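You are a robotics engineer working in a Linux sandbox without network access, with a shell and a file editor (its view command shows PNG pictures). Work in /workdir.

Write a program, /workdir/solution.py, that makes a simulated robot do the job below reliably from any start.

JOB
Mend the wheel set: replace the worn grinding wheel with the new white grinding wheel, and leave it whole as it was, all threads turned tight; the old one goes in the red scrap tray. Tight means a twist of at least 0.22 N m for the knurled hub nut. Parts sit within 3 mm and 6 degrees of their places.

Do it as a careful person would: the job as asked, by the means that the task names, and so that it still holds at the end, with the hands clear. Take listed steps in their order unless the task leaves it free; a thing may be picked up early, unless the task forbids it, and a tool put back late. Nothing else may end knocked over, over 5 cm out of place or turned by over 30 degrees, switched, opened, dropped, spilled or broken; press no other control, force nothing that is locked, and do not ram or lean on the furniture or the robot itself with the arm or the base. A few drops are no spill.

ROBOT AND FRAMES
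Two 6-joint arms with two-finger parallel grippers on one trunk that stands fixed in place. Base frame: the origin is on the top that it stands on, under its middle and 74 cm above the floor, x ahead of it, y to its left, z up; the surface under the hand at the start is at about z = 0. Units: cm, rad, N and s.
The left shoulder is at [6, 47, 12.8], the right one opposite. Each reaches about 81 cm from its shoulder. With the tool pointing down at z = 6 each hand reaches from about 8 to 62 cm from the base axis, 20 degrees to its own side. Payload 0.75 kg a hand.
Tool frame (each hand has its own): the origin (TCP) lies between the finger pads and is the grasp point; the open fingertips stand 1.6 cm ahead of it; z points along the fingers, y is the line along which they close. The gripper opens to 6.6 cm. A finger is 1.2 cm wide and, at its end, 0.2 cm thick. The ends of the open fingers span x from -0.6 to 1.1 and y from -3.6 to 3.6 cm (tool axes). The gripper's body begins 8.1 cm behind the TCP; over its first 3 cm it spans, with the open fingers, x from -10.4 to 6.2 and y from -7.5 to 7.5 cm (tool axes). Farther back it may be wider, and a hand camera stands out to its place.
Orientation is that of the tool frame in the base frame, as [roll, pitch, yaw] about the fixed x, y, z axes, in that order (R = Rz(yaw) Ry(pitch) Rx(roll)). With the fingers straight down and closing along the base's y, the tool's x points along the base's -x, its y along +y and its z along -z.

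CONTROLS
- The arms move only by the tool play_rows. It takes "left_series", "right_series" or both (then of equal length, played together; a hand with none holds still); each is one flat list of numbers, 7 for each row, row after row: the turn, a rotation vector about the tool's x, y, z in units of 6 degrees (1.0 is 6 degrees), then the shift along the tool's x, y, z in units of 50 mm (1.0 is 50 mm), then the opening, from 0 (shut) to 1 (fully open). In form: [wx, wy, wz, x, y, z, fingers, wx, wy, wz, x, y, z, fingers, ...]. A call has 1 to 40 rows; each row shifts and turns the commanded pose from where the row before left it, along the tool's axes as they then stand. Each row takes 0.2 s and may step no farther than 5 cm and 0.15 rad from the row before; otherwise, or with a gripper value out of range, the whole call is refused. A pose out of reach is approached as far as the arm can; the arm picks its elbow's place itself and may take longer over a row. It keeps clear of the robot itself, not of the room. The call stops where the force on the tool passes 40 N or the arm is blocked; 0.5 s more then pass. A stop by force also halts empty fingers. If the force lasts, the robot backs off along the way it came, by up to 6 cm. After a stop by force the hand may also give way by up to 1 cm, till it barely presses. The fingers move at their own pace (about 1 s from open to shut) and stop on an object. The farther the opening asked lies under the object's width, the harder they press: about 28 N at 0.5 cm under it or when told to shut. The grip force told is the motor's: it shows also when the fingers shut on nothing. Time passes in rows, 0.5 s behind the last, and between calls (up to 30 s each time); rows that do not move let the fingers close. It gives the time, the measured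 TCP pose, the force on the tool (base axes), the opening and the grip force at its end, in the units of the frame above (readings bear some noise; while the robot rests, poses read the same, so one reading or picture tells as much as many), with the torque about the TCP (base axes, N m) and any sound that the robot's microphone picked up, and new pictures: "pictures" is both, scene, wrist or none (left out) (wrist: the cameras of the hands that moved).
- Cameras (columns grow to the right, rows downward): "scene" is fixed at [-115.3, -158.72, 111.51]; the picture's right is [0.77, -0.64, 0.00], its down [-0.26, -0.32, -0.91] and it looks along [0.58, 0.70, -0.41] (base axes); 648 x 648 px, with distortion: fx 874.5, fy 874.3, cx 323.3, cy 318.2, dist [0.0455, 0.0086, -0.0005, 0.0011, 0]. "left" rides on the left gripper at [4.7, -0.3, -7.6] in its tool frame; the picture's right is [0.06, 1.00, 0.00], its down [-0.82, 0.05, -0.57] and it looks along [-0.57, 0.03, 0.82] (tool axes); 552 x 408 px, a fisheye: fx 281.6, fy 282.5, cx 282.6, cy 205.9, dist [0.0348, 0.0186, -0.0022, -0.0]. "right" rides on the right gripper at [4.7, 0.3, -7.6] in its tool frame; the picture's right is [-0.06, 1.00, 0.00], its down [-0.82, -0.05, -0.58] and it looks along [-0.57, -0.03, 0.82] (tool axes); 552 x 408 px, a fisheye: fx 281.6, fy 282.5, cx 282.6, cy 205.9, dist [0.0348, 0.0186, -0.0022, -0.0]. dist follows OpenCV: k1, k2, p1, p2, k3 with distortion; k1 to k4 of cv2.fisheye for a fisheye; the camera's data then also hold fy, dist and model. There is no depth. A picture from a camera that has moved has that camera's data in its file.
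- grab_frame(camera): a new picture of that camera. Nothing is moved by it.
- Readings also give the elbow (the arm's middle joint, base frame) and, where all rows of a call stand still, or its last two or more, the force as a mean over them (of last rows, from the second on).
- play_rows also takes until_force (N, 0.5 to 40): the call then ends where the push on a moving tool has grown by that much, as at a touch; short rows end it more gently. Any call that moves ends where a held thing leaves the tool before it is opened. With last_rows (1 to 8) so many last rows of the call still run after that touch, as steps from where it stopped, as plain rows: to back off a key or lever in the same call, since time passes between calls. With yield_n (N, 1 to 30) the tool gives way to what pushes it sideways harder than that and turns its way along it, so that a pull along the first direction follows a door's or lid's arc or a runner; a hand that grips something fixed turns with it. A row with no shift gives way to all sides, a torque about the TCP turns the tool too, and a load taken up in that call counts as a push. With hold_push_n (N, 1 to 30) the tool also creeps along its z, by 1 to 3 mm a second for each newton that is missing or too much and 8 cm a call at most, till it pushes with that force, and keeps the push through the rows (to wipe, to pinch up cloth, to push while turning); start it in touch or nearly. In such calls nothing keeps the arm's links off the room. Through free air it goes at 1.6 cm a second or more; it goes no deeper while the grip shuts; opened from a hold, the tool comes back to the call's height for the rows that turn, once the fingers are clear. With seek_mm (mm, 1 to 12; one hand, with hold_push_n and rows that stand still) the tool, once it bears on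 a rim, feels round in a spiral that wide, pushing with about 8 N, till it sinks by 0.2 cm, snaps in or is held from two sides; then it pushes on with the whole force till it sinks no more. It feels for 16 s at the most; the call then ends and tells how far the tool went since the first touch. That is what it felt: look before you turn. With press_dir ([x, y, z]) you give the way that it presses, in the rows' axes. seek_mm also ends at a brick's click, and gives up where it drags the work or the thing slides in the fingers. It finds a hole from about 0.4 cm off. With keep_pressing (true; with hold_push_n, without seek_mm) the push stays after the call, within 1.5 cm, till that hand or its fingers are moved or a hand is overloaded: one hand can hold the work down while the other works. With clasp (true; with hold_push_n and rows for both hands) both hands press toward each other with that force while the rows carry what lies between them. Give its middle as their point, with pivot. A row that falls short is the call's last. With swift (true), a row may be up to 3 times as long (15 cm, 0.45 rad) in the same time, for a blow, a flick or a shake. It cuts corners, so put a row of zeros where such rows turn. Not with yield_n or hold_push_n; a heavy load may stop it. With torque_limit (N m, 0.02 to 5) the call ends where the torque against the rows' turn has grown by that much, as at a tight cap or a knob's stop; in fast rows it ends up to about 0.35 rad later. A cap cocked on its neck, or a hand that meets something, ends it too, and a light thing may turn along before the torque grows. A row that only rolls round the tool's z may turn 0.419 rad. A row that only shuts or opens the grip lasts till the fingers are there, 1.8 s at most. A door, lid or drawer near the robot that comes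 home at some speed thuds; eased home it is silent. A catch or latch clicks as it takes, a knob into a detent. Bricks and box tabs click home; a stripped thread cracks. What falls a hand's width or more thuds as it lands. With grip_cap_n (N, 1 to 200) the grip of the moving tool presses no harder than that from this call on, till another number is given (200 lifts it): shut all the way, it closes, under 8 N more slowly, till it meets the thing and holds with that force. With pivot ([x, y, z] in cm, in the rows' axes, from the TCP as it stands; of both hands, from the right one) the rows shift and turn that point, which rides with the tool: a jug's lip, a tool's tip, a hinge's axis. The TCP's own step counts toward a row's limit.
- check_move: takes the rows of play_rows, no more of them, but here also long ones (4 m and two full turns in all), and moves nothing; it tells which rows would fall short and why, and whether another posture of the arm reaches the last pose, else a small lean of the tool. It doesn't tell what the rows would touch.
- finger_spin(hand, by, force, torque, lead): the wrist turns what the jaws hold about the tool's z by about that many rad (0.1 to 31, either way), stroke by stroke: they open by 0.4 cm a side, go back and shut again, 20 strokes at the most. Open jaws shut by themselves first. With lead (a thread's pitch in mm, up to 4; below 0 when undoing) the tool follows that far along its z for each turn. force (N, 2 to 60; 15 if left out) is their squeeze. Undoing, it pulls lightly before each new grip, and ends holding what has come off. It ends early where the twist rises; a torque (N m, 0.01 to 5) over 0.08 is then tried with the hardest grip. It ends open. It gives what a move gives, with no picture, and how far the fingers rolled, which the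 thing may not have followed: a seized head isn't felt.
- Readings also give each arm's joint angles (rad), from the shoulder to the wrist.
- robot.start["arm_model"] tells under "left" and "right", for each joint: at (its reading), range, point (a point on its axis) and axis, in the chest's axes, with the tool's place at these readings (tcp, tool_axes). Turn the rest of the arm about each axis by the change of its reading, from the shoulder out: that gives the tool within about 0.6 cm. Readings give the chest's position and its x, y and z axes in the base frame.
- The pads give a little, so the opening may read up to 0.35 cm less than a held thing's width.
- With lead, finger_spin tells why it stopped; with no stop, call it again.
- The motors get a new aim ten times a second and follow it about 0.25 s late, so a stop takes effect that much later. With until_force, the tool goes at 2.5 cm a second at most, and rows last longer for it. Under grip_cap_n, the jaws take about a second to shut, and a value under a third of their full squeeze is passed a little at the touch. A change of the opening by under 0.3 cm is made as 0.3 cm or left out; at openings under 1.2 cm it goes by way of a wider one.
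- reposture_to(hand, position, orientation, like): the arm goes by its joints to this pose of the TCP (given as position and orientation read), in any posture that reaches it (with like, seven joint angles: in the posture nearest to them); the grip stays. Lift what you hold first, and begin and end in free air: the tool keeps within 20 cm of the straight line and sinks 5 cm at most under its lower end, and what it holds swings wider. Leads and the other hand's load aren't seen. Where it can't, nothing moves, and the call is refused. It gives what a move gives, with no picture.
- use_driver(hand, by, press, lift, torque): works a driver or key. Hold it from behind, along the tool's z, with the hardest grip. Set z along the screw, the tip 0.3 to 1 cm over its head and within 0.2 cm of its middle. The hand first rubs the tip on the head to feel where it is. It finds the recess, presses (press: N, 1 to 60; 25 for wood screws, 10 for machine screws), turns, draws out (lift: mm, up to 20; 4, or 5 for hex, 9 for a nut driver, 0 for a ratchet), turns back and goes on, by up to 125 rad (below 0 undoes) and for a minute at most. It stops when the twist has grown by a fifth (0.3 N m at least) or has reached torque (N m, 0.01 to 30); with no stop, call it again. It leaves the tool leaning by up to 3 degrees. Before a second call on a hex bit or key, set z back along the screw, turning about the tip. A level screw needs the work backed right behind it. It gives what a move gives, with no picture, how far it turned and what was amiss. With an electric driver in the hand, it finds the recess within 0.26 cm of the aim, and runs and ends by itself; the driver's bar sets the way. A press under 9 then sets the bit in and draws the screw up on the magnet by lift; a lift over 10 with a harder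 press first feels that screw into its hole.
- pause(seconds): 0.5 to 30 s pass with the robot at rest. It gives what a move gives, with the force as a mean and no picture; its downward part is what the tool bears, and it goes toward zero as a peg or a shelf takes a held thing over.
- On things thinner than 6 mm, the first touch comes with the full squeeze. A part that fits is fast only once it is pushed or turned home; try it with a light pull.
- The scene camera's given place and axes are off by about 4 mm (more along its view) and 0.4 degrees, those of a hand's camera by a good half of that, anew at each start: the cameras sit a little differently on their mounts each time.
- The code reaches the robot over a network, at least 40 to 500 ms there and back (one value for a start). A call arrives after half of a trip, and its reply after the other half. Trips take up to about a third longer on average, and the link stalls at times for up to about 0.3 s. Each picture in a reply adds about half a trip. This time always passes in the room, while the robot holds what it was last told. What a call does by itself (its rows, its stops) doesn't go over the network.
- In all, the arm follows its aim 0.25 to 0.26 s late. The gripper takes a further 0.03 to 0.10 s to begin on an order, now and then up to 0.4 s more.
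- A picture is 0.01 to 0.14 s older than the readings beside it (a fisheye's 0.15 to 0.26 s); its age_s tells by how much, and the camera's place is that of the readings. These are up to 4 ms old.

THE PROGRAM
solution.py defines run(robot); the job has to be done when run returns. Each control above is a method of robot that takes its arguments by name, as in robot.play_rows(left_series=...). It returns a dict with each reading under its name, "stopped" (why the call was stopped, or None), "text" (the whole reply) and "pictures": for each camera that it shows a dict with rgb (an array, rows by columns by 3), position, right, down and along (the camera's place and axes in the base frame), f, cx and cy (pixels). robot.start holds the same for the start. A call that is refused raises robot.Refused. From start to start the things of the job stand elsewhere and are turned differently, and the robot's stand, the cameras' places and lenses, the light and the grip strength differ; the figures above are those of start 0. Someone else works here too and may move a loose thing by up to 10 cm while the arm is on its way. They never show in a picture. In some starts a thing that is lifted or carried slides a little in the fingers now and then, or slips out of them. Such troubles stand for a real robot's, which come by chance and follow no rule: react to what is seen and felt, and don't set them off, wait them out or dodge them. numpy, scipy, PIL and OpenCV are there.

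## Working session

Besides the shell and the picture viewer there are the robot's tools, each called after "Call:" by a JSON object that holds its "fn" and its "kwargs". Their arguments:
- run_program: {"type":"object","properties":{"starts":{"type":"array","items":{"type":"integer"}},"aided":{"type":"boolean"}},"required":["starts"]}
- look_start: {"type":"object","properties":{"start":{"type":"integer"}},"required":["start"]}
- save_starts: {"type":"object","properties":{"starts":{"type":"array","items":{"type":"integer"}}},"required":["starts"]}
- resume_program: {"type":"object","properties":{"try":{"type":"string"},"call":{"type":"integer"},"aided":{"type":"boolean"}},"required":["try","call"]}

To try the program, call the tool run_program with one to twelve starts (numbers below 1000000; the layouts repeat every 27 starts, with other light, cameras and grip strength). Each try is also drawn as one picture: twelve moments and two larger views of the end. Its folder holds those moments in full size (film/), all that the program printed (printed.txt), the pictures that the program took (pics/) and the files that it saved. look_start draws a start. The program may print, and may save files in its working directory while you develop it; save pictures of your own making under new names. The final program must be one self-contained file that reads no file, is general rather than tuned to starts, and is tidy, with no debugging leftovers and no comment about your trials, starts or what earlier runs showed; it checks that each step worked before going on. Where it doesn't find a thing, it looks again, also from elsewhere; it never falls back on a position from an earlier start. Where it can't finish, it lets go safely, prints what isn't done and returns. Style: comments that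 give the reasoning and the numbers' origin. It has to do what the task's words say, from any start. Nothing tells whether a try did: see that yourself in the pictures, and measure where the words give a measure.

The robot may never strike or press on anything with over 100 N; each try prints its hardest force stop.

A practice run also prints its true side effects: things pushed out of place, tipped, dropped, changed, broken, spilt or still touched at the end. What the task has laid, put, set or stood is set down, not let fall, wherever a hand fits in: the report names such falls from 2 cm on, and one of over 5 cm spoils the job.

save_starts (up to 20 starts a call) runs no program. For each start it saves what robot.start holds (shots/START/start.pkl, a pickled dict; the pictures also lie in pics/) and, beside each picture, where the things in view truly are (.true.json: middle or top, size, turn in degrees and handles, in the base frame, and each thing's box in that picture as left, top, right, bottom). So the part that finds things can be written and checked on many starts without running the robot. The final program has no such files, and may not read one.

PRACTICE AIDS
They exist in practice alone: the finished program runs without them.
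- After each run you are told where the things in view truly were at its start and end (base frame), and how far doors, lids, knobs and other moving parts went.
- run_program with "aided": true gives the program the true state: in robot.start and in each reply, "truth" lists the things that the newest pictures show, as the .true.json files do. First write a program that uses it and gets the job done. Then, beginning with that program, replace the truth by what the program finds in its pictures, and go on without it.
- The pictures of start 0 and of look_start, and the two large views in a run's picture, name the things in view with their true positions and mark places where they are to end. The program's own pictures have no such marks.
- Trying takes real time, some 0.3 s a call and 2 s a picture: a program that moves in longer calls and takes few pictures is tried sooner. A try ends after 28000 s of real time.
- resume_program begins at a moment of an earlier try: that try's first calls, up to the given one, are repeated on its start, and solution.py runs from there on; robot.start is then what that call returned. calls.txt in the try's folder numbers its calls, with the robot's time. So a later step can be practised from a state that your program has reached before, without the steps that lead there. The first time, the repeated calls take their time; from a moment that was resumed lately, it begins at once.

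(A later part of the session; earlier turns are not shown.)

```bash
cd /workdir; cat src/30_vision.py
```

```text
# ---------------------------------------------------------------- pictures

# The hull of one finger in the tool frame (x, y beyond its inner tip, z).
FINGER_HULL = np.array([(-0.6, 0, 1.7), (0.7, 0, 1.7), (0.7, 0.3, 1.7), (3.4, 0.4, -4.8), (3.4, 2.9, -4.8),
                        (-3, 0.4, -5.5), (-3, 2.9, -5.5), (-2.4, 0.5, -8), (-2.4, 3, -8), (2, 3, -7)])


def tint(colour):
    """A colour without its brightness; the offset keeps the grain of dark pixels out of it."""
    return unit(colour + 12.0)


def likeness(colour, expected):
    return np.exp(-np.square(tint(colour) - tint(expected)).sum(-1) / 0.04)


def camera_axes(picture):
    left, _, right = np.linalg.svd(np.column_stack([picture[k] for k in ("right", "down", "along")]))
    return left @ right


class View:
    """A picture from a hand. Its camera stands where the arm's calibrated chain puts it, plus a
    `slack` (shift and turn) of its own."""

    def __init__(self, picture, arm):
        self.picture, self.arm, self.q = picture, arm, arm.q.copy()
        self.rgb = picture["rgb"].astype(np.float32)
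        self.slack = np.zeros(6)
        self.place()
        self.mask_fingers(arm.gap)
        self.balance()

    def mounted(self):
        p, R = self.arm.chain.pose(self.q)
        error = self.arm.chain.error
        return p + R @ (self.arm.camera_p + error[11:14]), R @ from_rotvec(error[14:]) @ self.arm.camera_R

    def place(self):
        p, R = self.mounted()
        self.p, self.R = p + self.slack[:3], from_rotvec(self.slack[3:]) @ R

    def error_jacobian(self):
        """How the camera shifts and turns with each of the arm's error figures."""
        error, columns = self.arm.chain.error, []
        p, R = self.mounted()
        for i in range(len(error)):
            error[i] += 1e-4
            p1, R1 = self.mounted()
            error[i] -= 1e-4
            columns.append(np.r_[p1 - p, to_rotvec(R1 @ R.T)] / 1e-4)
        return np.array(columns).T

    def mask_fingers(self, gap):
        p, R = self.arm.chain.pose(self.q)
        mask = np.zeros(self.rgb.shape[:2], np.uint8)
        for side in (-1, 1):
            hull = (FINGER_HULL + [0, gap / 2, 0]) * [1, side, 1]
            points = np.array([a + t * (b - a) for a in hull for b in hull for t in (0, 0.25, 0.5)])
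            cv2.fillConvexPoly(mask, cv2.convexHull(self.project(points @ R.T + p).astype(np.int32)), 1)
        self.clear = cv2.dilate(mask, np.ones((17, 17), np.uint8)) == 0
        self.black = self.rgb[(mask > 0) & (self.rgb.max(2) < 70)].mean(0)

    def balance(self):
        """Take out exposure and colour cast by the bench: that is most of what lies between the
        arms and is somewhat bluer than the black fingers."""
        uv = self.project(np.mgrid[-6:36:1.5, -40:40:1.5, 0:1].reshape(3, -1).T)
        seen = self.sample(uv[None])[0][self.shows(uv)] + 1
        bluer = seen[:, 2] / seen[:, 0] * self.black[0] / self.black[2]
        seen = seen[(bluer > 1.06) & (bluer < 1.7) & (seen[:, 1] > 45)]
        if len(seen) > 40:
            self.arm.gain = COLOURS["bench"] / np.median(seen, 0)
        self.rgb *= self.arm.gain

    def off_centre(self, angle):
        """The fisheye's distance from the picture's centre, in focal lengths, for an angle off its axis."""
        return angle * np.polyval(np.r_[self.picture["dist"][::-1], 1], angle * angle)

    def project(self, P):
        X, picture = (P - self.p) @ self.R, self.picture
        r = np.hypot(X[..., :1], X[..., 1:2]) + 1e-9
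        scale = self.off_centre(np.minimum(np.arctan2(r, X[..., 2:]), 1.6)) / r
        return X[..., :2] * scale * [picture["f"], picture["fy"]] + [picture["cx"], picture["cy"]]

    def depths(self, things):
        """How far each pixel's ray goes till it meets one of the things, for every fourth pixel."""
        picture, angles = self.picture, np.linspace(0, 1.6, 80)
        v, u = np.mgrid[2:self.rgb.shape[0] + 2:4, 2:self.rgb.shape[1] + 2:4]
        x, y = (u - picture["cx"]) / picture["f"], (v - picture["cy"]) / picture["fy"]
        r = np.hypot(x, y) + 1e-9
        angle = np.interp(r, self.off_centre(angles), angles)
        rays = np.stack([x / r * np.sin(angle), y / r * np.sin(angle), np.cos(angle)], -1) @ self.R.T
        return cast_rays(things, self.p, rays.reshape(-1, 3))[0].reshape(u.shape)

    def coloured(self, name):
        """How much each pixel has a named colour, from 0 to 1; shade and shine are allowed for."""
        seen, expected = cv2.GaussianBlur(self.rgb, (0, 0), 0.8), np.array(COLOURS[name], np.float32)
        spread = 0.065 + 0.33 * np.linalg.norm(tint(expected) - tint(0 * expected))  # strong colours vary more
        brighter = np.log((seen.mean(2) + 20) / (expected.mean() + 20))
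        off = (np.square((tint(seen) - tint(expected)) / spread).sum(2)
               + np.square(brighter / (1.0 if name in ("steel", "brass", "red") else 0.65)))
        return 1 / (1 + off ** 2)

    def shows(self, uv, border=4):
        """Which pixel places lie in the picture and not behind the hand's own fingers."""
        limit = np.array(self.clear.shape[::-1]) - 1
        inside = ((uv > border) & (uv < limit - border)).all(-1)
        at = np.clip(uv, 0, limit).round().astype(int)
        return inside & self.clear[at[..., 1], at[..., 0]]

    def sample(self, uv):
        uv = uv.astype(np.float32)
        return cv2.remap(self.rgb, uv[..., 0], uv[..., 1], cv2.INTER_LINEAR, borderMode=cv2.BORDER_REPLICATE)


class Search:
    """Looks for a thing in some views by its marks; marks that the `others` hide don't count."""

    def __init__(self, views, thing, others):
        self.views, self.thing, self.marks = views, thing, MARKS[thing.name]
        self.depths = [view.depths([t for t in others if t is not thing]) for view in views]
        self.colours = [{colour: view.coloured(colour) for _, colour, _ in self.marks} for view in views]

    def scores(self, trials):
        """From 0 to 1 for each trial (x, y, z, further turn about the vertical)."""
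        trials = np.atleast_2d(trials)
        turns, total = about(2, trials[:, 3]) @ self.thing.R, 1.0
        for points, colour, wanted in self.marks:
            P = trials[:, None, :3] + points @ np.swapaxes(turns, 1, 2)
            good = seen = 0
            for view, depths, colours in zip(self.views, self.depths, self.colours):
                uv = view.project(P)
                shown = view.shows(uv)
                u, v = np.moveaxis((uv * shown[..., None]).round().astype(int), -1, 0)
                shown &= np.linalg.norm(P - view.p, axis=-1) < depths[v // 4, u // 4] + 1.5
                like = colours[colour][v, u]
                good, seen = good + (shown * (like if wanted else 1 - like)).sum(1), seen + shown.sum(1)
            total = total * good / np.maximum(seen, 0.5 * len(points))  # half of a group has to be in view
        return total ** (1 / len(self.marks))

    def best(self, trials, step, turn=0.0):
        """The best of trials that lie `step` and `turn` apart, refined between them, and its score."""
        for _ in range(4):
            scores = self.scores(trials)
            # The score has a flat top, so take the middle of that.
            found = trials[scores.argmax()]
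            near = (np.abs(trials - found) <= [1.01 * step, 1.01 * step, 0.01, 1.01 * turn]).all(1)
            found = trials[near & (scores >= scores.max() - 0.01)].mean(0)
            step, turn = step / 2, turn / 2
            trials = found + np.mgrid[-2:3, -2:3, 0:1, -2:3].reshape(4, -1).T * [step, step, 0, turn]
            trials = np.unique(trials, axis=0)
        return found, scores.max()


class Edges:
    """The edges of the things that a view should show, with the colours on their two sides."""

    def __init__(self, view, things, spacing=4.0):
        self.view = view
        pixel, rows = 1 / view.picture["f"], []
        for i, thing in enumerate(things):
            if thing.outlined:
                own, along = thing.outline(view.p, spacing * pixel * np.linalg.norm(thing.p - view.p))
                rows.append(np.column_stack([own, own @ thing.R.T + thing.p, along @ thing.R.T,
                                             np.full(len(own), i)]))
        rows = np.vstack(rows)
        rows = rows[view.shows(view.project(rows[:, 3:6]))]
        rays = unit(rows[:, 3:6] - view.p)
        across = unit(np.cross(rays, rows[:, 6:9]))
        depth = cast_rays(things, view.p, rays)[0]
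        (_, a, face_a), (_, b, face_b), (_, _, wide_a), (_, _, wide_b) = (
            cast_rays(things, view.p, rays + across * pixel * k) for k in (0.7, -0.7, 2.5, -2.5))
        # Keep edges that nothing hides and that have 2.5 pixels of one face on either side.
        keep = ((depth > np.linalg.norm(rows[:, 3:6] - view.p, axis=1) - 0.15) & (face_a != face_b)
                & (face_a == wide_a) & (face_b == wide_b))
        rows, self.a, self.b = rows[keep], a[keep], b[keep]
        self.own, self.P, self.thing = rows[:, :3], rows[:, 3:6], rows[:, 9].astype(int)
        self.uv = view.project(self.P)
        along = unit(view.project(self.P + 0.01 * rows[:, 6:9]) - self.uv)
        self.normal = along[:, ::-1] * [1, -1]
        outward = view.project(self.P + 0.01 * across[keep]) - self.uv
        self.normal *= np.sign((outward * self.normal).sum(1))[:, None]
        self.target, self.score = self.uv, np.zeros(len(rows))
        self.miss = self.weight = self.score

    def match(self, reach):
        """Find each edge in the picture within `reach` pixels along its normal."""
        if not len(self.uv):
            return
        s = np.arange(-reach - 3, reach + 3.01, 0.5)
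        line = self.uv[:, None] + s[:, None] * self.normal[:, None]
        sideways = self.normal[:, None, ::-1] * [1, -1]
        colours = np.mean([self.view.sample(line + k * sideways) for k in (-1.2, 0, 1.2)], 0)
        a = (colours[:, 9:-3] + colours[:, 8:-4] + colours[:, 7:-5]) / 3
        b = (colours[:, 3:-9] + colours[:, 4:-8] + colours[:, 5:-7]) / 3
        step, s = np.linalg.norm(a - b, axis=2), s[6:-6]
        like_a = likeness(colours[:, 11:-1], self.a[:, None])
        like_b = likeness(colours[:, 1:-11], self.b[:, None])
        sense = np.maximum((unit(a - b) * unit(self.a - self.b)[:, None]).sum(2), 0)
        contrast = np.tanh(step / (0.06 * np.linalg.norm(a + b, axis=2) + 5))
        score = contrast * (0.25 + 0.75 * sense) * (0.3 * (like_a + like_b) + 0.4 * like_a * like_b)
        peak = np.pad((step[:, 1:-1] >= step[:, :-2]) & (step[:, 1:-1] > step[:, 2:]), ((0, 0), (1, 1)))
        j = np.clip((score * peak * np.exp(-0.5 * (s / reach) ** 2)).argmax(1), 1, len(s) - 2)
        i = np.arange(len(j))
        before, at, after = step[i, j - 1], step[i, j], step[i, j + 1]
        offset = s[j] + 0.25 * np.clip((before - after) / np.minimum(before - 2 * at + after, -1e-6), -1, 1)
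        self.target = self.uv + offset[:, None] * self.normal
        self.score = (score * peak)[i, j]


def adjust(views, things, loose=(), slack=(0.03, 0.001), arms=(), reaches=(6, 4, 3, 2), edges=None):
    """Fit poses so that the things' edges fall on those in the pictures (robust Gauss-Newton).

    loose: (things that move as one, spreads of their shift and turn), one entry for each group.
    slack: spreads (cm, rad) of each hand camera's own shift and turn.
    arms: the arms whose error figures are fitted too.
    edges: matches to begin with. Returns the matches of each view."""
    first_view, first_arm = 6 * len(loose), 6 * (len(loose) + len(views))
    count = len(ERROR_SPREAD)
    spreads = np.concatenate([spread for _, spread in loose] + [np.repeat(slack, 3)] * len(views)
                             + [ERROR_SPREAD] * len(arms))
    stiffness = 1 / np.maximum(spreads, 1e-6) ** 2
    moved = np.zeros(first_view)
    for reach in reaches:
        if edges is None or reach is not reaches[0]:
            edges = [Edges(view, things) for view in views]
            for found in edges:
                found.match(reach)
        by_error = [view.error_jacobian() if view.arm in arms else None for view in views]
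        for _ in range(4):
            H = np.diag(stiffness)
            g = -stiffness * np.concatenate([moved] + [view.slack for view in views]
                                            + [arm.chain.error for arm in arms])
            places, turns = np.array([t.p for t in things]), np.array([t.R for t in things])
            for k, (view, found) in enumerate(zip(views, edges)):
                P = places[found.thing] + np.einsum("nij,nj->ni", turns[found.thing], found.own)
                uv = view.project(P)
                G = np.stack([((view.project(P + 0.01 * e) - uv) * found.normal).sum(1) / 0.01
                              for e in np.eye(3)], 1)
                found.miss = ((found.target - uv) * found.normal).sum(1)
                found.weight = found.score * (found.score > 0.12) / (1 + (found.miss / (0.3 * reach)) ** 2) ** 2
                J = np.zeros((len(P), len(g)))
                for i, (group, _) in enumerate(loose):
                    of = np.isin(found.thing, [things.index(t) for t in group])
                    J[of, 6 * i:6 * i + 6] = np.hstack([G, np.cross(P - group[0].p, G)])[of]
                camera = -np.hstack([G, np.cross(P - view.p, G)])
                J[:, first_view + 6 * k:first_view + 6 * k + 6] = camera
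                if by_error[k] is not None:
                    at = first_arm + count * arms.index(view.arm)
                    J[:, at:at + count] = camera @ by_error[k]
                # Neighbouring edge points share their errors, so each counts as good to a pixel only.
                H += J.T @ (J * found.weight[:, None])
                g += J.T @ (found.miss * found.weight)
            step = np.linalg.solve(H, g)
            moved += step[:first_view]
            for i, (group, _) in enumerate(loose):
                pivot, turn = group[0].p, from_rotvec(step[6 * i + 3:6 * i + 6])
                for thing in group:
                    thing.p, thing.R = pivot + turn @ (thing.p - pivot) + step[6 * i:6 * i + 3], turn @ thing.R
            for i, arm in enumerate(arms):
                arm.chain.error += step[first_arm + count * i:first_arm + count * (i + 1)]
            for k, view in enumerate(views):
                view.slack += step[first_view + 6 * k:first_view + 6 * k + 6]
                view.place()
    return edges
```

```bash
cd /workdir; cat src/40_arm.py src/50_room.py
```

```text
# ---------------------------------------------------------------- one arm

# The joints as their readings show them in free moves: how far (rad) a command has to lead before
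# the joint overcomes its friction, how that grows with the joint's load (rad per N m), and how far
# the joint gives under the arm's own weight (rad per N m).
FRICTION = np.array([3.2, 8.6, 4.9, 4.3, 4.5, 3.7]) / 1000
FRICTION_BY_LOAD = np.array([0, 1.25, 0.85, 0, 0, 0]) / 1000
SOFTNESS = np.array([0, 2.7, 1.6, 9.4, 4.4, 0]) / 1000
SOFTNESS_TO_LOAD = np.array([0, 4.6, 4.3, 22, 8, 87]) / 1000  # the motors make up for part of the own weight only
FULL_GAP = 6.6


def row(pose, to, opening):
    """The row of play_rows that leads from one pose to another."""
    return np.r_[to_rotvec(pose[1].T @ to[1]) / np.radians(6), (to[0] - pose[0]) @ pose[1] / 5,
                 np.clip(opening / FULL_GAP, 0, 1)]


class Arm:
    """Moves one arm in true coordinates.

    Rows are steps of the commanded pose, so that pose is tracked in `aim`. The commands lead the
    wanted joint angles (`goal`) by the friction (`rubbing`, -1 to 1 for each joint), by the sag
    under the arm's own weight and a `weight` between the fingers, and by a `trim` for the rest."""

    def __init__(self, robot, side):
        self.robot, self.side = robot, side
        self.as_read, self.chain = Chain(side, robot.start), Chain(side, robot.start)
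        self.read(robot.start)
        p, R = self.aim = self.as_read.pose(self.q)
        picture = robot.start["pictures"][side]
        self.camera_p, self.camera_R = R.T @ (picture["position"] - p), R.T @ camera_axes(picture)
        self.opening, self.goal = self.gap, self.q.copy()
        self.rubbing, self.trim = np.zeros(6), np.zeros(6)
        self.weight = 0.0
        self.held = self.in_hand = None  # the part in the fingers, and its pose in the tool frame
        # Up in front of its own shoulder an arm is out of the other one's way.
        self.home = self.chain.solve(self.chain.shoulder + [22, 0, 19], axes(-UP, heading(np.pi)), 1)
        self.claim = None  # postures that the other arm has to leave room for
        self.gain = np.ones(3, np.float32)

    def read(self, reply):
        """Take over a reply's readings; the pose has finer digits than the joint angles."""
        self.reply, side = reply, self.side
        q = np.delete(reply[side + "_joint angles"], 2)
        p, R = self.as_read.pose(q)
        shift, turn = self.as_read.jacobian(q)
        seen = Rotation.from_euler("xyz", reply[side + "_orientation"]).as_matrix()
        A = np.vstack([shift.T / 0.01, turn.T / 0.0005, np.eye(6) / 0.001])
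        b = np.r_[(reply[side + "_position"] - p) / 0.01, to_rotvec(seen @ R.T) / 0.0005, np.zeros(6)]
        self.q = q + np.linalg.lstsq(A, b, rcond=None)[0]
        self.gap = reply[side + "_grip_width"]
        self.twist = abs(reply[side + "_moment"][2])

    @property
    def pose(self):
        return self.chain.pose(self.q)

    @property
    def bend(self):
        return 1 if self.goal[4] > 0 else -1

    @property
    def spin(self):
        """The tool's angle about its own z."""
        return self.chain.sign * self.goal[5]

    @property
    def lag(self):
        """How far the hand is from its goal."""
        return self.pose[0] - self.chain.pose(self.goal)[0]

    def spheres(self):
        """Where the arm is, or is going to be."""
        P, radii = arm_spheres(self.chain, self.q if self.claim is None else self.claim, hand_spheres(self.gap))
        return P.reshape(1, -1, 3), np.tile(radii, len(P))

    def lost_aim(self):
        """After a stop the robot sets the commanded pose to the measured one."""
        self.aim, self.goal = self.as_read.pose(self.q), self.q.copy()
        self.rubbing, self.trim = np.zeros(6), np.zeros(6)

    def command(self, q):
        """The joint angles to ask for so that the arm, coming from its last goal, stops at q."""
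        self.rubbing = np.clip(self.rubbing + (q - self.goal) / 0.003, -1, 1)
        self.goal = np.array(q)
        own, load = self.chain.torques(q, self.weight)
        friction = FRICTION + FRICTION_BY_LOAD * np.abs(own + load)
        return q + friction * self.rubbing - SOFTNESS * own - SOFTNESS_TO_LOAD * load + self.trim

    def play(self, path, openings=None):
        """Run through joint angles, a row for each. Returns why the robot stopped, or None."""
        rows = []
        for i, q in enumerate(path):
            if openings is not None:
                self.opening = openings[i]
            ps, Rs = between([self.aim, self.as_read.pose(self.command(q))], 4.5, 0.14)
            for pose in zip(ps[1:], Rs[1:]):
                rows.append(row(self.aim, pose, self.opening))
                self.aim = pose
        for first in range(0, len(rows), 40):
            stopped = self.send(rows[first:first + 40])
            if stopped:
                return stopped
        return None

    def allows(self, path, opening):
        """Whether the robot's own guard would let the hand through these joint angles."""
        path = path[np.linspace(0, len(path) - 1, min(len(path), 40)).round().astype(int)]
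        poses = [self.aim, *zip(*self.as_read.pose(path - SOFTNESS * self.chain.torques(path, 0.0)[0]))]
        rows = [row(pose, to, opening) for pose, to in zip(poses, poses[1:])]
        return "fall short" not in self.robot.check_move(**{self.side + "_series": np.ravel(rows).tolist()})["text"]

    def send(self, rows, **options):
        self.read(self.robot.play_rows(**{self.side + "_series": np.ravel(rows).tolist()}, **options))
        stopped = self.reply["stopped"] or ("out of reach" if "out of reach" in self.reply["text"] else None)
        if stopped:
            self.lost_aim()
        return stopped

    def roll(self, to, **options):
        """Turn the last joint alone, to a given spin."""
        turn = to - self.spin
        count = int(abs(turn) / 0.4) + 1
        self.aim = self.aim[0], self.aim[1] @ about(2, turn)
        self.goal = np.r_[self.goal[:5], self.chain.sign * to]
        return self.send([[0, 0, turn / count / np.radians(6), 0, 0, 0, self.opening / FULL_GAP]] * count, **options)

    def line(self, poses, step=1.5, turn=0.08):
        """Joint angles along straight lines from the present goal through true poses."""
        ps, Rs = between([self.chain.pose(self.goal)] + list(poses), step, turn)
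        path = self.chain.solve(ps[1:], Rs[1:], self.bend)
        if (self.chain.margin(path) < 0).any():
            raise Mishap(f"the {self.side} arm cannot reach a pose")
        return path

    def glide(self, *poses, step=1.5, turn=0.08):
        return self.play(self.line(poses, step, turn))

    def gets_there(self, back, give):
        """Whether the hand is at its goal, with less than `give` cm of lag in the direction `back`.

        The force reading is mostly friction, so a block is told by the lag. Friction too can hold
        the hand back by 5 mm, but unlike an obstacle it gives way when that much more is asked."""
        if self.lag @ back > give and np.linalg.norm(self.lag) < 1.0:
            trim, self.trim = self.trim, self.trim + 0.8 * (self.goal - self.q)
            if self.play([self.goal] * 2):
                return False
            self.trim = trim
        return self.lag @ back < give and np.linalg.norm(self.lag) < 1.0

    def ease(self, *poses, step=0.4, give=0.45):
        """Move slowly where something may be in the way. Returns whether the hand got there."""
        back = unit(self.chain.pose(self.goal)[0] - poses[-1][0])
        return not self.glide(*poses, step=step, turn=0.025) and self.gets_there(back, give)

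    def settle(self, *poses, within=0.17):
        """In free air: go through some poses, if any, and correct what is then still lacking."""
        stopped = poses and self.glide(*poses)
        goal = self.goal.copy()
        for _ in range(3):
            miss = goal - self.q
            if stopped or np.linalg.norm(self.lag) > 2.0:
                raise Mishap(f"the {self.side} hand met something")
            if np.linalg.norm(self.lag) < within and np.abs(miss).max() < 0.1 * within:
                break
            # A joint that stopped short is asked for more. One that overshot only has its lead for
            # the friction turned round, since more than that would make it overshoot again.
            self.trim += np.where(miss * self.rubbing < 0, 0.0, 0.8 * miss)
            self.goal = self.q.copy()
            stopped = self.play([goal, goal])

    def wriggle(self, high, low, R, width):
        """Go down in a star of strokes across the way, so that a bore which rests on a step of
        the spindle passes the very middle and drops. Returns whether the hand got down."""
        stopped = self.glide((high, R), step=0.4)
        star = [(high + (low - high) * k / 10 + width * heading(2.8 * k), R) for k in range(10)]
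        return not (stopped or self.glide(*star, (low, R), step=1.2 * width)) and self.gets_there(UP, 0.42)

    def swing(self, goal):
        """Go to joint angles by the joints, which also passes through a straight wrist.

        A long swing is made in pieces, so that the robot has no cause to choose a way of its own."""
        for count in range(1, 6):
            tcp = self.chain.pose(np.linspace(self.goal, goal, 8 * count + 1))[0]
            pieces = [tcp[8 * i:8 * i + 9] for i in range(count)]
            if all(rod_distance(P, P[0], P[-1] + 1e-6, 0).max() < 14 and P[:, 2].min() > P[[0, -1], 2].min() - 3.5
                   for P in pieces):
                break
        self.trim = np.zeros(6)
        for q in np.linspace(self.goal, goal, count + 1)[1:]:
            before = self.goal, self.rubbing
            command = self.command(q)
            p, R = self.as_read.pose(command)
            try:
                self.read(self.robot.reposture_to(
                    hand=self.side, position=p.tolist(), like=np.insert(command, 2, 0).tolist(),
                    orientation=Rotation.from_matrix(R).as_euler("xyz").tolist()))
            except self.robot.Refused:
                self.goal, self.rubbing = before
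                raise
            self.aim = p, R
            if self.reply["stopped"]:
                self.lost_aim()
                raise Mishap(f"the {self.side} arm was stopped: {self.reply['stopped']}")

    def fingers(self, opening, rows=1):
        self.rubbing = np.zeros(6)
        return self.play([self.goal] * rows, np.linspace(self.gap, opening, rows + 1)[1:])

    def rest(self):
        """Take the lead for the friction off: a joint that stands with it creeps on by that much."""
        self.rubbing = np.zeros(6)
        return self.play([self.goal] * 2)

    def look(self):
        """A picture from this hand, taken when the arm has rested for longer than the picture's age."""
        self.rest()
        return View(self.robot.grab_frame(camera=self.side)["pictures"][self.side], self)


# ---------------------------------------------------------------- keeping clear

# The arms keep within a box round the work: a rack stands along the bench's back, 48 cm from the
# wheel set (before or behind the robot), and a wall beside the bench.
HALF_DEPTH, HALF_WIDTH = 41.0, 60.0
GOOD = 2.5  # a clearance in cm beyond which more is no better
WHEEL_WEIGHT = 5.0  # N
SHOULDER_TORQUE = 12.5  # N m as Chain.torques has it; a little over this the motor gives out


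def load_spheres(part, p, R):
    """A part as spheres in the tool frame, where it has the pose p, R."""
    radius = 1.0 if part.is_wheel else 1.25
    centres = circle(part.radius - 0.8 * radius, part.height / 2, 18 if part.is_wheel else 8)
    if part.is_wheel:
        centres = np.vstack([centres, circle(3.8, part.height / 2, 8)])
    return np.column_stack([p + centres @ R.T, np.full(len(centres), radius)])


class Room:
    """The arms and all that they have to keep clear of."""

    def __init__(self, arms):
        self.arms = arms
        self.things = [Thing("mast foot", (0, 0, 0)), Thing("mast", (0, 0, 7), about(1, -0.3))]
        self.middle = np.array([15.0, 0.0, 0.0])  # of the work: between the hands, till the wheel set is found
        self.unknown_up_to = 0.0  # hands keep above this height while the things aren't all found
        self.random = np.random.default_rng(0)

    def named(self, name):
        return [thing for thing in self.things if thing.name == name]

    def other(self, arm):
        return self.arms[arm is self.arms[0]]

    def group(self, base):
        """A thing and all that is on it."""
        return [base] + [thing for thing in self.things if thing.on is base]

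    def under(self, thing):
        """All that a thing stands on, down to the bench."""
        return [thing.on] + self.under(thing.on) if thing.on else []

    def distance(self, P, skip=()):
        return np.min([thing.distance(P) for thing in self.things if thing not in skip], 0)

    def clearance(self, arm, q, gap, touching=(), carried=None, load=np.zeros((0, 4)), floor=0.0):
        """For each posture: the least distance from the arm and its load to anything else, up to GOOD.
        What is left of the joints' range and of the shoulder's strength counts as a distance too.

        touching: the things that the fingers and the load are meant to come close to.
        carried, load: a part in the fingers, and its spheres in the tool frame."""
        q = np.atleast_2d(q)
        least = np.minimum(12 * (arm.chain.margin(q) - 0.03), GOOD)
        if carried is not None and carried.is_wheel:
            strain = np.abs(sum(arm.chain.torques(np.nan_to_num(q), WHEEL_WEIGHT))[..., 1])
            least = np.minimum(least, 0.8 * (SHOULDER_TORQUE - strain))
        reached = least > 0
        hand = np.vstack([load, hand_spheres(gap)])
        count, tips = len(hand), len(hand) - BODY_SPHERES
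        if not reached.any():
            return least
        P, radii = arm_spheres(arm.chain, q[reached], hand)
        found = [self.distance(P, [carried, *touching]) - radii,
                 HALF_DEPTH - np.abs(P[..., 0] - self.middle[0]) - radii, HALF_WIDTH - np.abs(P[..., 1]) - radii]
        found += [thing.distance(P[:, tips:]) - radii[tips:] for thing in touching if thing is not carried]
        # The height over the bench is known far better than any other distance.
        found.append(8 * (P[..., 2] - radii - max(floor, self.unknown_up_to))[:, len(load):count])
        # The robot shortens rows where the hand nears its own body, hence the 1.5 cm.
        own = slice(count, count + 8)  # the upper arm and the elbow's half of the forearm
        found.append(sphere_gaps(P[:, :count], radii[:count], P[:, own], radii[own]) - 1.5)
        found += [base_distance(P[:, :count], a.chain.shoulder) - radii[:count] - 1.5 for a in self.arms]
        found.append(sphere_gaps(P, radii, *self.other(arm).spheres()) - 1.5)
        # It does the same at its mast, within the bounds that check_move tells; these go by the readings.
        P, radii = arm_spheres(arm.as_read, q[reached], hand_spheres(gap))
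        found.append(box_distance(np.stack([np.hypot(P[..., 0], P[..., 1]) - 6.0, P[..., 2] - 6.5], -1)) - radii)
        found.append(rod_distance(P, 7 * UP, (-15, 0, 56), 3.3) - radii)
        found.append(rod_distance(P, (-13, 0, 61), (-13, 0, 70), 9.0) - radii)  # the head on the mast
        least[reached] = np.minimum(least[reached], np.concatenate(found, 1).min(1))
        return least

    def route(self, arm, goal, direct=True):
        """Postures to swing through to `goal` with an empty hand, or None."""
        def clearances(q):
            return self.clearance(arm, q, FULL_GAP, floor=3.0)

        def free(a, b):
            q, wanted = np.linspace(a, b, int(np.abs(b - a).max() / 0.04) + 2), 1.8
            # Near a tight start or goal, the way need not be much wider than it is there.
            for end, there in zip(ends, tight):
                wanted = np.minimum(wanted, there - 0.2 + 3 * np.abs(q - end).max(1))
            return bool((clearances(q) > wanted).all())

        ends = np.array([arm.goal, goal])
        tight = clearances(ends)
        if direct and free(arm.goal, goal):
            return [goal]
        for spread in (0.15, 0.3, 0.6):
            vias = arm.goal + self.random.random((120, 1)) * (goal - arm.goal)
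            vias += self.random.normal(0, spread, vias.shape)
            vias = vias[clearances(vias) > 2.0]
            vias = vias[np.argsort(np.abs(vias - arm.goal).max(1) + np.abs(vias - goal).max(1))][:25]
            firsts, lasts = [], []
            for via in vias:
                firsts += [via] * free(arm.goal, via)
                lasts += [via] * free(via, goal)
                if firsts and lasts and firsts[-1] is lasts[-1]:
                    return [via, goal]
            for first, last in itertools.product(firsts[:5], lasts[:5]):
                if free(first, last):
                    return [first, last, goal]
        return None

    def viewpoints(self, arm, target, distances, looked_at=(), below=None):
        """Clear postures from which the hand's camera has `target` in free view, just over the fingertips.

        below: a thing under the target whose top has to show as well."""
        away, rise, bearing, roll = (a.ravel() for a in np.meshgrid(
            distances, np.radians([45, 60, 75] + [38] * (below is not None)), np.radians(np.arange(0, 360, 30)), np.radians(np.arange(0, 360, 30))))
        facing = about(2, bearing) @ about(1, -np.pi / 2 - rise) @ about(2, roll)
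        eyes = target - away[:, None] * facing[..., 2]
        R = facing @ about(1, 0.3)  # the line of sight lies 0.3 rad from the tool's z, toward its -x
        q = np.vstack([arm.chain.solve(eyes - R @ arm.camera_p, R, bend) for bend in (1, -1)])
        eyes = np.vstack([eyes, eyes])
        usable = self.clearance(arm, q, FULL_GAP, floor=6.0) >= 2.0
        q, eyes = q[usable], eyes[usable]
        sight = eyes[:, None] + np.linspace(0.1, 0.75, 10)[:, None] * (target - eyes)[:, None]
        hidden = np.minimum(self.distance(sight, looked_at), sphere_gaps(sight, 0, *self.other(arm).spheres()))
        usable = hidden.min(1) > 3.0
        if below is not None:
            sight = eyes[:, None] + np.linspace(0.3, 0.9, 25)[:, None] * (below.p + below.height * UP - eyes)[:, None]
            usable &= self.distance(sight, [below]).min(1) > 0.6
        return q[usable]
```

```bash
cd /workdir; cat src/60_ways.py
```

```text
# ---------------------------------------------------------------- ways to take and set down

TIPS = 1.6  # the fingertips stand this far ahead of the TCP
OVER_SPINDLE = SPINDLE_TIP + 1.7  # height of a part's foot when it is carried over the hub
THREAD_TOP = 15.75  # height of the nut's foot where it rests on the thread's first turn
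LEANS = (0.45, -0.45, 0.8, -0.8)  # of the hand at a ring that stands where it can't be reached from straight above
STROKE = 2.85  # the last joint's range each way, less a margin


def from_above(part, foot):
    """Tool pose at a ring on the z axis. The fingertips end 0.3 cm over its foot; at the spacer higher,
    which keeps the gripper's body over the spindle's tip, and at a rest well over its plate."""
    return (foot + TIPS + {"spacer": 1.0, "rest": 1.4}.get(part.name, 0.3)) * UP, axes(-UP, heading(0))


def at_rim(height, tilt, back=0.0):
    """Tool pose at a wheel on the z axis, with a finger over and one under its rim: the wheel is too
    wide for the gripper. The fingertips are at `height`; the hand points down by `tilt` degrees."""
    R = axes([-np.cos(np.radians(tilt)), 0, -np.sin(np.radians(tilt))], heading(np.pi / 2))
    return np.array([PINCH - TIPS + back, 0, height]) - TIPS * R[:, 2], R


def manoeuvre(part, on, foot, taking):
    """The poses that set a part down with its foot at a height on the z axis; backwards they take it.

    Returns the poses with the part (from over the place down to it), those of the empty hand
    from there on, and the fingers' gap for these."""
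    base = on.name if on else "bench"
    if not part.is_wheel:
        over = from_above(part, OVER_SPINDLE if base == "hub" else foot + 6.5)
        return [over, from_above(part, foot + (0.0 if taking else 0.08))], [over], FULL_GAP
    middle, high = foot + part.height / 2, OVER_SPINDLE + part.height / 2
    if base == "hub" and taking and middle > 9:
        # On the way up the hand points up by as much as a wheel droops in the fingers, since a wheel
        # jams on the spindle at 5 degrees. The gap lets a finger in between the two wheels.
        laden = [at_rim(high, -1.5), at_rim(middle + 0.6, -1.5), at_rim(middle + 0.05, 0)]
        return laden, [at_rim(middle + 0.1, 0.5, 4.2), at_rim(high, 10, 5)], 2.8
    if base == "hub" and taking:
        # The gripper's rail reaches 7.5 cm down at 9.7 cm behind the tips. At the lower wheel it takes
        # a tilt of 4.5 degrees to clear even the tray's floor, so the hand comes in steeply and levels late.
        laden = [at_rim(high, -1.5), at_rim(middle + 2.6, -1.5), at_rim(middle + 0.05, 4.5)]
        return laden, [at_rim(middle - 0.2, 20, 1.8), at_rim(middle, 30, 4.2), at_rim(high, 20, 5)], 2.8
    if base == "hub":
        # The lower wheel goes its last 2 cm on the lower finger as the gripper opens, so the hand stays level.
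        low = max(middle + 0.1, 9.6)
        gap = FULL_GAP if low > middle + 1 else 2.7
        return [at_rim(high, 0), at_rim(low, 0)], [at_rim(low, 0, 4.5), at_rim(high, 10, 5)], gap
    if base == "rest":
        # At 14 degrees the rail clears the bench, and the wheel just touches the rest's far edge.
        return [at_rim(16, 14), at_rim(5.75, 14)], [at_rim(5.75, 14, 4.5), at_rim(17, 20, 5)], FULL_GAP
    # The wheel's far edge meets the tray's floor; the lower finger then lets the near edge down.
    # That brings the wheel 2 to 3 cm toward the hand, so it is put in 2 cm beyond the middle.
    empty = [at_rim(3.9, 50, -2.6), at_rim(4.9, 50, 1.2), at_rim(17, 45, 4)]
    return [at_rim(16, 28, -1), at_rim(6.55, 28, -2)], empty, FULL_GAP


def smooth(chain, q):
    """Whether rows can follow joint paths: in range, with no jump and no straight wrist."""
    return ((chain.margin(q) > 0.04).all(-1) & (np.abs(q[..., 4]) > 0.22).all(-1)
            & (np.abs(np.diff(q, axis=-2)) < 0.5).all((-1, -2)))


def grip_width(part):
    return part.height if part.is_wheel else 2 * part.radius


def threaded(part, on):
    return part.name == "nut" and on is not None and on.name == "hub"


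class Way:
    """A manoeuvre at a place, turned to a bearing. The `hold` is an angle of the hand on the part:
    at a wheel a half roll or none, at a ring its lean about the line between the pads."""

    def __init__(self, arm, part, on, place, taking, bearing, hold):
        self.arm, self.part, self.on, self.place = arm, part, on, np.array(place, float)
        self.taking, self.bearing, self.hold = taking, bearing, hold
        self.q, self.clearance = None, 0.0  # the postures along it and the room they leave, set by the planner
        self.lay_out()

    def lay_out(self, in_hand=None):
        """Work out the poses, for a part that sits in the hand as meant or as measured."""
        laden, empty, self.gap = manoeuvre(self.part, self.on, self.place[2], self.taking)
        if self.part.is_wheel:
            (p, R), hold, shift = at_rim(self.part.height / 2, 0), about(2, self.hold), np.zeros(3)
        else:
            # The pads touch a ring 1 cm ahead of the TCP. A leaning fingertip's corner needs more height.
            (p, R), hold = from_above(self.part, 0), about(1, self.hold)
            shift = (1 - 0.35 * abs(self.hold)) * UP - hold @ UP
        turn = about(2, self.bearing)
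        self.in_hand = -(p + R @ shift) @ R @ hold, (R @ hold).T
        poses = [(self.place * [1, 1, 0] + turn @ (p + R @ shift), turn @ R @ hold) for p, R in laden + empty]
        if in_hand is not None:
            # The part is round, so of its turn in the hand only the tilt of its axis matters.
            level = from_rotvec(np.cross(in_hand[1][:, 2], self.in_hand[1][:, 2]))
            poses = [(p + R @ (self.in_hand[0] - level @ in_hand[0]), R @ level) for p, R in poses]
        self.laden, self.empty = poses[:len(laden)], poses[len(laden):]


class Planner:
    """Chooses arm, bearing and path for bringing a part from one place to another."""

    def __init__(self, room):
        self.room = room
        self.failed = []  # ways that didn't work; those like them are the last to be chosen

    def clearance(self, arm, *arguments, **options):
        """Clearances with the idle arm at home, which is where it will be."""
        idle = self.room.other(arm)
        idle.claim = idle.home
        found = self.room.clearance(arm, *arguments, **options)
        idle.claim = None
        return found

    def ways(self, arm, part, on, place, taking, holds=None, bends=(1, -1)):
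        """All ways of one arm at a place that keep clear of everything."""
        found, bearings = [], np.radians(np.arange(0, 360, 7.5 if part.is_wheel else 15))
        touching = self.room.group(on) if on else []
        turns = about(2, bearings)
        for hold in holds or ((0.0, np.pi) if part.is_wheel else (0.0,)):
            first = Way(arm, part, on, place * UP, taking, 0.0, hold)
            ps, Rs = between(first.laden + first.empty, 2.5, 0.15)
            count = len(between(first.laden, 2.5, 0.15)[0])
            for bend in bends:
                q = arm.chain.solve(place * [1, 1, 0] + ps @ np.swapaxes(turns, 1, 2), turns[:, None] @ Rs, bend)
                usable = np.flatnonzero(smooth(arm.chain, q))
                if not len(usable):
                    continue
                laden = self.clearance(arm, q[usable, :count], grip_width(part), touching, part)
                empty = self.clearance(arm, q[usable, count - 1:], first.gap, touching, part)
                if threaded(part, on):  # the hand turns all the way round there
                    spun = [np.r_[q[usable[0], count - 1, :5], spin] for spin in np.linspace(-STROKE, STROKE, 24)]
                    empty = np.minimum(empty, self.clearance(arm, spun, FULL_GAP, touching).min())
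                for i, least in zip(usable, np.minimum(laden.min(1), empty.min(1))):
                    if least > 0.3:
                        alike = sum(way.arm is arm and np.abs(way.q[0] - q[i, 0]).max() < 0.3 for way in self.failed)
                        found.append(Way(arm, part, on, place, taking, bearings[i], hold))
                        found[-1].q, found[-1].clearance = q[i], least - 1.2 * alike
        return found

    def carry(self, way, start):
        """Postures that bring the part from posture `start` to the beginning of a way, or None."""
        chain, part = way.arm.chain, way.part
        (p0, R0), (p1, R1) = chain.pose(start), chain.pose(way.q[0])
        aside, load = unit(np.cross(UP, p1 - p0)), load_spheres(part, *way.in_hand)
        steps = (1.8, 0.07) if part.is_wheel else (2.5, 0.12)
        for off, rise, share in itertools.product((0, 9, -9), (0, 4), (0.5, 0.25, 0.75)):
            via = p0 + share * (p1 - p0) + off * aside
            via[2] = max(p0[2], p1[2]) + rise
            poses = [(p0, R0), (via, R0 @ from_rotvec(share * to_rotvec(R0.T @ R1))), (p1, R1)]
            q = chain.solve(*between(poses, *steps), np.sign(start[4]))
            if smooth(chain, q):
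                clear = self.clearance(way.arm, q, grip_width(part), carried=part, load=load)
                if clear.min() > min(1.2, clear[0] - 0.15, clear[-1] - 0.15):
                    return q
        return None

    def pair(self, takes, puts):
        """The roomiest way to take and way to set down between which the part can be carried."""
        pairs = [(min(take.clearance, put.clearance) + 0.1 * (take.clearance + put.clearance)
                  - 0.25 * np.abs(take.q[0] - put.q[0]).max() - 0.05 * np.abs(take.q[-1] - take.arm.goal).max(),
                  take, put)
                 for take in takes for put in puts
                 if take.arm is put.arm and take.hold == put.hold and take.q[0, 4] * put.q[0, 4] > 0
                 and (take.part.name != "rest" or take.bearing == put.bearing)]  # a rest is not to be turned
        pairs.sort(key=lambda entry: -entry[0])
        # Neighbours in the list fail alike, so go on through it in growing strides.
        for i in np.unique(np.geomspace(1, len(pairs), 40).astype(int)) if pairs else ():
            _, take, put = pairs[i - 1]
            if self.carry(put, take.q[0]) is not None:
                return take, put
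        return None

    def plan(self, part, on, place):
        """Ways to take a part where it is and to set it down at a place, or None."""
        takes, puts = [], []
        for arm in self.room.arms:
            own = self.ways(arm, part, part.on, part.p, True)
            takes, puts = takes + own, puts + (self.ways(arm, part, on, place, False) if own else [])
        return self.pair(takes, puts)

    def onward(self, take, on, place):
        """A way to set down the part that was taken, from where the hand now is, or None."""
        arm = take.arm
        here = Way(arm, take.part, take.on, take.place, True, take.bearing, take.hold)
        here.q, here.clearance = arm.goal[None], GOOD
        ways = self.pair([here], self.ways(arm, take.part, on, place, False, (take.hold,), (arm.bend,)))
        return ways and ways[1]

    def rehearse(self, pink_rest):
        """Plan all moves of the wheels, with the pink one waiting on a certain rest.

        Returns the least clearance and the spheres that the hands will sweep; nothing is changed."""
        room, named = self.room, self.room.named
        things, (hub,), (tray,) = room.things, named("hub"), named("tray")
        (pink,), (worn,), (white,) = (named(colour + " wheel") for colour in ("pink", "worn", "white"))
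        before = [(wheel, wheel.p, wheel.on) for wheel in (pink, worn, white)]
        room.things = [thing for thing in things if thing.is_wheel or thing.on is not hub]
        least, swept = GOOD, []
        for wheel, on in ((pink, pink_rest), (worn, tray), (white, hub), (pink, hub)):
            ways = self.plan(wheel, on, place_on(wheel, on))
            if ways is None:
                least = 0.0
                break
            for way in ways:
                P, radii = arm_spheres(way.arm.chain, way.q, hand_spheres(way.gap))
                swept.append(np.column_stack([P.reshape(-1, 3), np.tile(radii, len(P))]))
                least = min(least, way.clearance)
            wheel.p, wheel.on = place_on(wheel, on), on
        for wheel, p, on in before:
            wheel.p, wheel.on = p, on
        room.things = things
        return least, np.vstack(swept) if swept else None

    def on_bench(self, P):
        """Those of some places that are sure to be on the bench.

        Its edge doesn't show against the floor, but it is a rectangle square to the robot,
        so it reaches at least as far each way as the things that stand on it."""
        feet = np.vstack([thing.p + circle(thing.radius, 0) for thing in self.room.things if thing.on is None])
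        return P[(P[:, 0] > feet[:, 0].min() + 3) & (P[:, 0] < feet[:, 0].max() - 3) & (np.abs(P[:, 1]) < 40)]

    def stands(self, rest):
        """Places for a rest, its own if possible and others 4 cm apart, at which a wheel on it touches nothing."""
        room, found = self.room, []
        P = np.vstack([rest.p, self.on_bench(grid(rest.p, 14.0, 1.0, 0)[:, :3])])
        skip = [rest] + room.named("leaflet")  # its block is oversize, and the hand's clearance keeps it off
        P = P[room.distance(P[:, None] + circle(7.5, ON_REST + 0.65, 48), skip).min(1) > 1.0]
        P = P[room.distance(P[:, None] + circle(4.5, 0.3), [rest]).min(1) > 0.0]
        for arm in room.arms:  # a wheel's far edge dips to 2.2 cm as it is set down
            P = P[base_distance(P[:, None] + circle(7.5, 2.2, 48), arm.chain.shoulder).min(1) > 0.6]
        for p in P[np.argsort(np.linalg.norm(P - rest.p, axis=1), kind="stable")]:
            found += [p] * all(np.linalg.norm(p - other) >= 4 for other in found)
        return found

    def waiting_place(self):
        """A free rest for the pink wheel, where that is to stand, and the room that the wheels' moves then need.

        A rest is only moved where the wheels can't be moved otherwise, or only with under 0.65 cm to spare."""
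        room, best, most = self.room, None, 0.0
        options = [(np.linalg.norm(p - rest.p), rest, p) for rest in room.named("rest")
                   if room.group(rest) == [rest] for p in self.stands(rest)]
        for shift, rest, place in sorted(options, key=lambda option: option[0])[:16]:
            if shift and most > 0.65:
                break
            if not shift or self.plan(rest, None, place):
                stands, rest.p = rest.p, place
                least, swept = self.rehearse(rest)
                rest.p = stands
                if least > most + 0.2 * (shift > 0):
                    best, most = (rest, place, swept), least
        if best is None:
            raise Trouble("the wheels cannot be moved without touching something")
        return best

    def spots(self, ring, keep_free):
        """Places (support, foot) for a ring that are clear of all things and of some spheres.

        Those on the bench come first, in order of their distance from the hub; the last resort is
        the top of a part that came off before it, and so goes back on after it."""
        room, (hub,) = self.room, self.room.named("hub")
        P = self.on_bench(grid(hub.p, 44, 2.0, 0)[:, :3])
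        P = P[np.min([room.distance(P + z * UP, [ring]) for z in (1, 4, 8)], 0) > ring.radius + 2.2]
        P = P[np.linalg.norm(P - room.named("tray")[0].p, axis=1) > 12]
        found = [(None, p) for p in P[np.argsort(np.linalg.norm(P - hub.p, axis=1))]]
        found += [(thing, place_on(ring, thing)) for thing in room.things
                  if SEATS.get(thing.name, 0) > SEATS[ring.name] and room.group(thing) == [thing]]
        return [(on, p) for on, p in found
                if (Thing(ring.name, p).distance(keep_free[:, :3]) - keep_free[:, 3]).min() > 1.5]

    def parking(self, ring, keep_free):
        """Ways to bring a ring to the first spot with room to spare, else to the roomiest; or None.

        The hand leans if it has to, but only toward a spot from which it can take the ring upright."""
        spots, best = self.spots(ring, keep_free), None
        for holds in ((0.0,), LEANS):
            takes = {arm: self.ways(arm, ring, ring.on, ring.p, True, holds) for arm in self.room.arms}
            for spot, arm in itertools.product(spots, filter(takes.get, takes)):
                most = best[1].clearance if best else 0.0
                if most > 2.0:
                    break
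                puts = [way for way in self.ways(arm, ring, *spot, False) if way.clearance > most]
                if puts and holds is LEANS:
                    puts = self.ways(arm, ring, *spot, False, {take.hold for take in takes[arm]})
                best = self.pair(takes[arm], [way for way in puts if way.clearance > most]) or best
            if best:
                return best
        return None


def place_on(part, on):
    """Where a part's foot belongs on the hub, a rest, the tray or another part."""
    seat = THREAD_TOP if part.name == "nut" else SEATS[part.name]
    return on.p * [1, 1, 0] + {"hub": seat, "rest": ON_REST, "tray": IN_TRAY}.get(on.name, on.p[2] + on.height) * UP
```

```bash
cd /workdir; cat src/70_survey.py
```

```text
# ---------------------------------------------------------------- knowing the bench

# The least score of marks that counts as the thing: near where it is expected, and anywhere on the bench.
FOUND, SURE = 0.6, 0.68
FLAT = [1.0, 1.0, 0, 0, 0, 0]  # spreads of a thing that stands level at a known height


def grid(centre, reach, step, z, turns=(0.0,)):
    """Trials for a Search within `reach` of a place."""
    side = np.arange(-reach, reach + 0.01, step)
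    trials = np.stack(np.meshgrid(centre[0] + side, centre[1] + side, z, turns), -1).reshape(-1, 4)
    return trials[np.hypot(*(trials[:, :2] - centre[:2]).T) <= reach]


def wheel_set(place):
    """The hub with all its parts as they are at the start."""
    hub = Thing("hub", place * [1, 1, 0])
    return [hub] + [Thing(name, hub.p + seat * UP, on=hub) for name, seat in SEATS.items() if name != "white wheel"]


class Bench:
    """Moves empty hands, takes pictures and keeps the room's things up to date with them."""

    def __init__(self, robot):
        self.robot = robot
        self.arms = [Arm(robot, side) for side in ("left", "right")]
        self.room, self.hub = Room(self.arms), None

    def travel(self, arm, goal):
        """Swing an empty hand to a posture along a clear route."""
        for attempt in range(4):
            route = self.room.route(arm, goal, direct=attempt == 0)
            if route is None:
                continue
            try:
                for via in route:
                    arm.swing(via)
                return
            except self.robot.Refused:
                pass  # the robot's own check is stricter than this route's; try another one
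        raise Mishap(f"no clear route for the {arm.side} arm")

    def go_home(self, arm):
        if np.abs(arm.goal - arm.home).max() > 0.2:
            self.travel(arm, arm.home)

    def look_at(self, arm, target, distances, looked_at=(), unlike=(), below=None):
        """A list of one view of a place, or of none if the arm has no posture for it.

        It is taken from the nearest posture, or from the one most unlike some earlier views."""
        q = self.room.viewpoints(arm, target, distances, looked_at, below)
        merit = -np.abs(q - arm.goal).max(1)
        earlier = [view.q for view in unlike if view.arm is arm]
        if earlier:
            # Turns of the wrist's roll and spin count less, since they have twice the others' range.
            apart = np.linalg.norm((q[:, None] - earlier) * [2, 1.5, 1.5, 0.6, 1, 0.5], axis=2).min(1)
            merit = apart + 0.25 * merit
        for _ in range(min(len(q), 4)):
            try:
                self.travel(arm, q[merit.argmax()])
                return [arm.look()]
            except Mishap:
                merit -= 10 * (np.abs(q - q[merit.argmax()]).max(1) < 0.6)
        return []

    def search(self, views, thing, trials, step, turn=0.0):
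        """The best place for a thing among trials, and its score. It can't stand in another thing."""
        others = [t for t in self.room.things if t is not thing and t is not thing.on and t.on is not thing]
        apart = np.min([t.distance(trials[:, :3] + UP * thing.height / 2)
                        for t in others if t.on is None or t.on is not thing.on], 0)
        trials = trials[apart > 0.75 * min(thing.radius, 4.0)]
        return Search(views, thing, others).best(trials, step, turn) if views and len(trials) else (None, 0.0)

    def discover(self, views, thing, trials, step, turn=0.0):
        """Add a thing to the room if the views show it."""
        found, score = self.search(views, thing, trials, step, turn)
        if score >= SURE:
            thing.p, thing.R = found[:3], about(2, found[3]) @ thing.R
            self.room.things.append(thing)
        return score >= SURE

    def survey(self):
        """Find all things and calibrate both arms by them."""
        room, middle = self.room, self.room.middle + 8 * UP
        room.unknown_up_to = 27.0  # the tallest thing on the bench is the leaflet
        for arm in self.arms:
            self.go_home(arm)
        views = []
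        for arm in self.arms * 3:
            views += self.look_at(arm, middle, (34, 40), unlike=views)
            pink = Thing("pink wheel", middle)
            found, score = self.search(views[-1:], pink, grid(middle, 30, 1.0, SEATS[pink.name]), 1.0)
            if score >= FOUND:
                break
            self.go_home(arm)
        else:
            raise Trouble("the wheel set was not found")
        room.things += wheel_set(found[:3])
        self.hub, room.middle = room.named("hub")[0], found[:3]
        room.unknown_up_to = 19.0  # the views of the wheel set are all near it, far from the leaflet
        views = self.calibrate(arm)
        for attempt in range(8):
            missing = self.find_the_rest(views)
            if not missing:
                break
            for arm in self.arms:  # look round the wheel set, a quarter at a time and then in between
                views += self.look_at(arm, self.hub.p + 25 * heading(attempt * np.pi * 0.625), (45, 55), unlike=views)
                self.go_home(arm)
        else:
            raise Trouble(f"the {missing} was not found")
        self.turn_tray(views)
        loose = [(room.group(thing), [1, 1, 0, 0, 0, 0.1 * (thing.name in ("hub", "tray"))])
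                 for thing in room.things if thing.name in ("hub", "tray", "rest")]
        loose += [([thing], [0.2, 0.2, 0, 0, 0, 0]) for thing in room.things if thing.is_wheel]  # play in the bore
        adjust(views, room.things, loose, arms=self.arms)
        room.unknown_up_to = 0.0

    def turn_tray(self, views):
        """The tray is so nearly square that it takes its edges to tell the long side from the short one."""
        (tray,), fits = self.room.named("tray"), []
        for pose in [(tray.p, about(2, turn) @ tray.R) for turn in (0, np.pi / 2)]:
            tray.p, tray.R = pose
            edges = adjust(views, self.room.things, [([tray], FLAT[:5] + [0.1])], reaches=(10, 6, 4, 3))
            index = self.room.things.index(tray)
            fits.append((sum(found.weight[found.thing == index].sum() for found in edges), tray.p, tray.R))
        _, tray.p, tray.R = max(fits, key=lambda fit: fit[0])

    def calibrate(self, first):
        """Fit the arms' error figures so that six unlike views from each hand agree on where the
        wheel set stands. Returns those views."""
        stack, views, used, edges = self.room.group(self.hub), [], [], []
        for arm in (first, self.room.other(first)):
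            for _ in range(14):
                if sum(view.arm is arm for view in used) == 6:
                    break
                for view in self.look_at(arm, self.hub.p + 9 * UP, (24, 32), stack, views):
                    views.append(view)
                    # The readings are too far off for edges to be matched at once: first find the set in
                    # this view alone, then let the camera go to wherever fits the set's outline best.
                    pink = Thing("pink wheel", self.hub.p)
                    found, score = Search([view], pink, []).best(grid(pink.p, 12, 0.8, SEATS[pink.name]), 0.8)
                    if score >= FOUND:
                        edges += adjust([view], wheel_set(found[:3]), slack=(2.0, 0.06), reaches=(10, 7, 5, 3))
                        used.append(view)
                        view.slack[:] = 0
                        view.place()
            self.go_home(arm)
            if sum(view.arm is arm for view in used) < 4:
                raise Trouble(f"the {arm.side} hand got too few views of the wheel set to be calibrated")
        loose = [(stack, [5, 5, 0, 0, 0, 0.1])]
        adjust(used, stack, loose, arms=self.arms, reaches=(100,), edges=edges)
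        adjust(used, stack, loose, arms=self.arms, reaches=(6, 4, 3))
        return used

    def find_the_rest(self, views):
        """Search the views for the things round the wheel set. Returns the name of one still missing."""
        room, centre = self.room, self.hub.p
        if not room.named("leaflet"):
            # It leans back by 31 degrees and is set up to face the wheel set, more or less.
            trials = np.array([np.r_[centre + away * heading(bearing), bearing + skew]
                               for away in np.arange(14, 40, 2.0) for bearing in np.arange(0, 6.28, 0.1)
                               for skew in np.arange(-0.5, 0.51, 0.1)])
            self.discover(views, Thing("leaflet", centre, about(1, 0.54)), trials, 2.0, 0.1)
        if not room.named("tray"):
            self.discover(views, Thing("tray", centre), grid(centre, 45, 2.0, 0, np.arange(0, 3.1, 0.2)), 2.0, 0.2)
        if not room.named("white wheel"):
            white = Thing("white wheel", centre)
            if self.discover(views, white, grid(centre, 45, 1.0, ON_REST), 1.0):
                white.on = Thing("rest", white.p * [1, 1, 0])
                room.things.append(white.on)
        for name in ("leaflet", "tray", "white wheel"):
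            if not room.named(name):
                return name
        for _ in range(3):
            if not self.discover(views, Thing("rest", centre), grid(centre, 42, 0.8, 0), 0.8):
                break
        return "free rest" if len(room.named("rest")) < 2 else None
```

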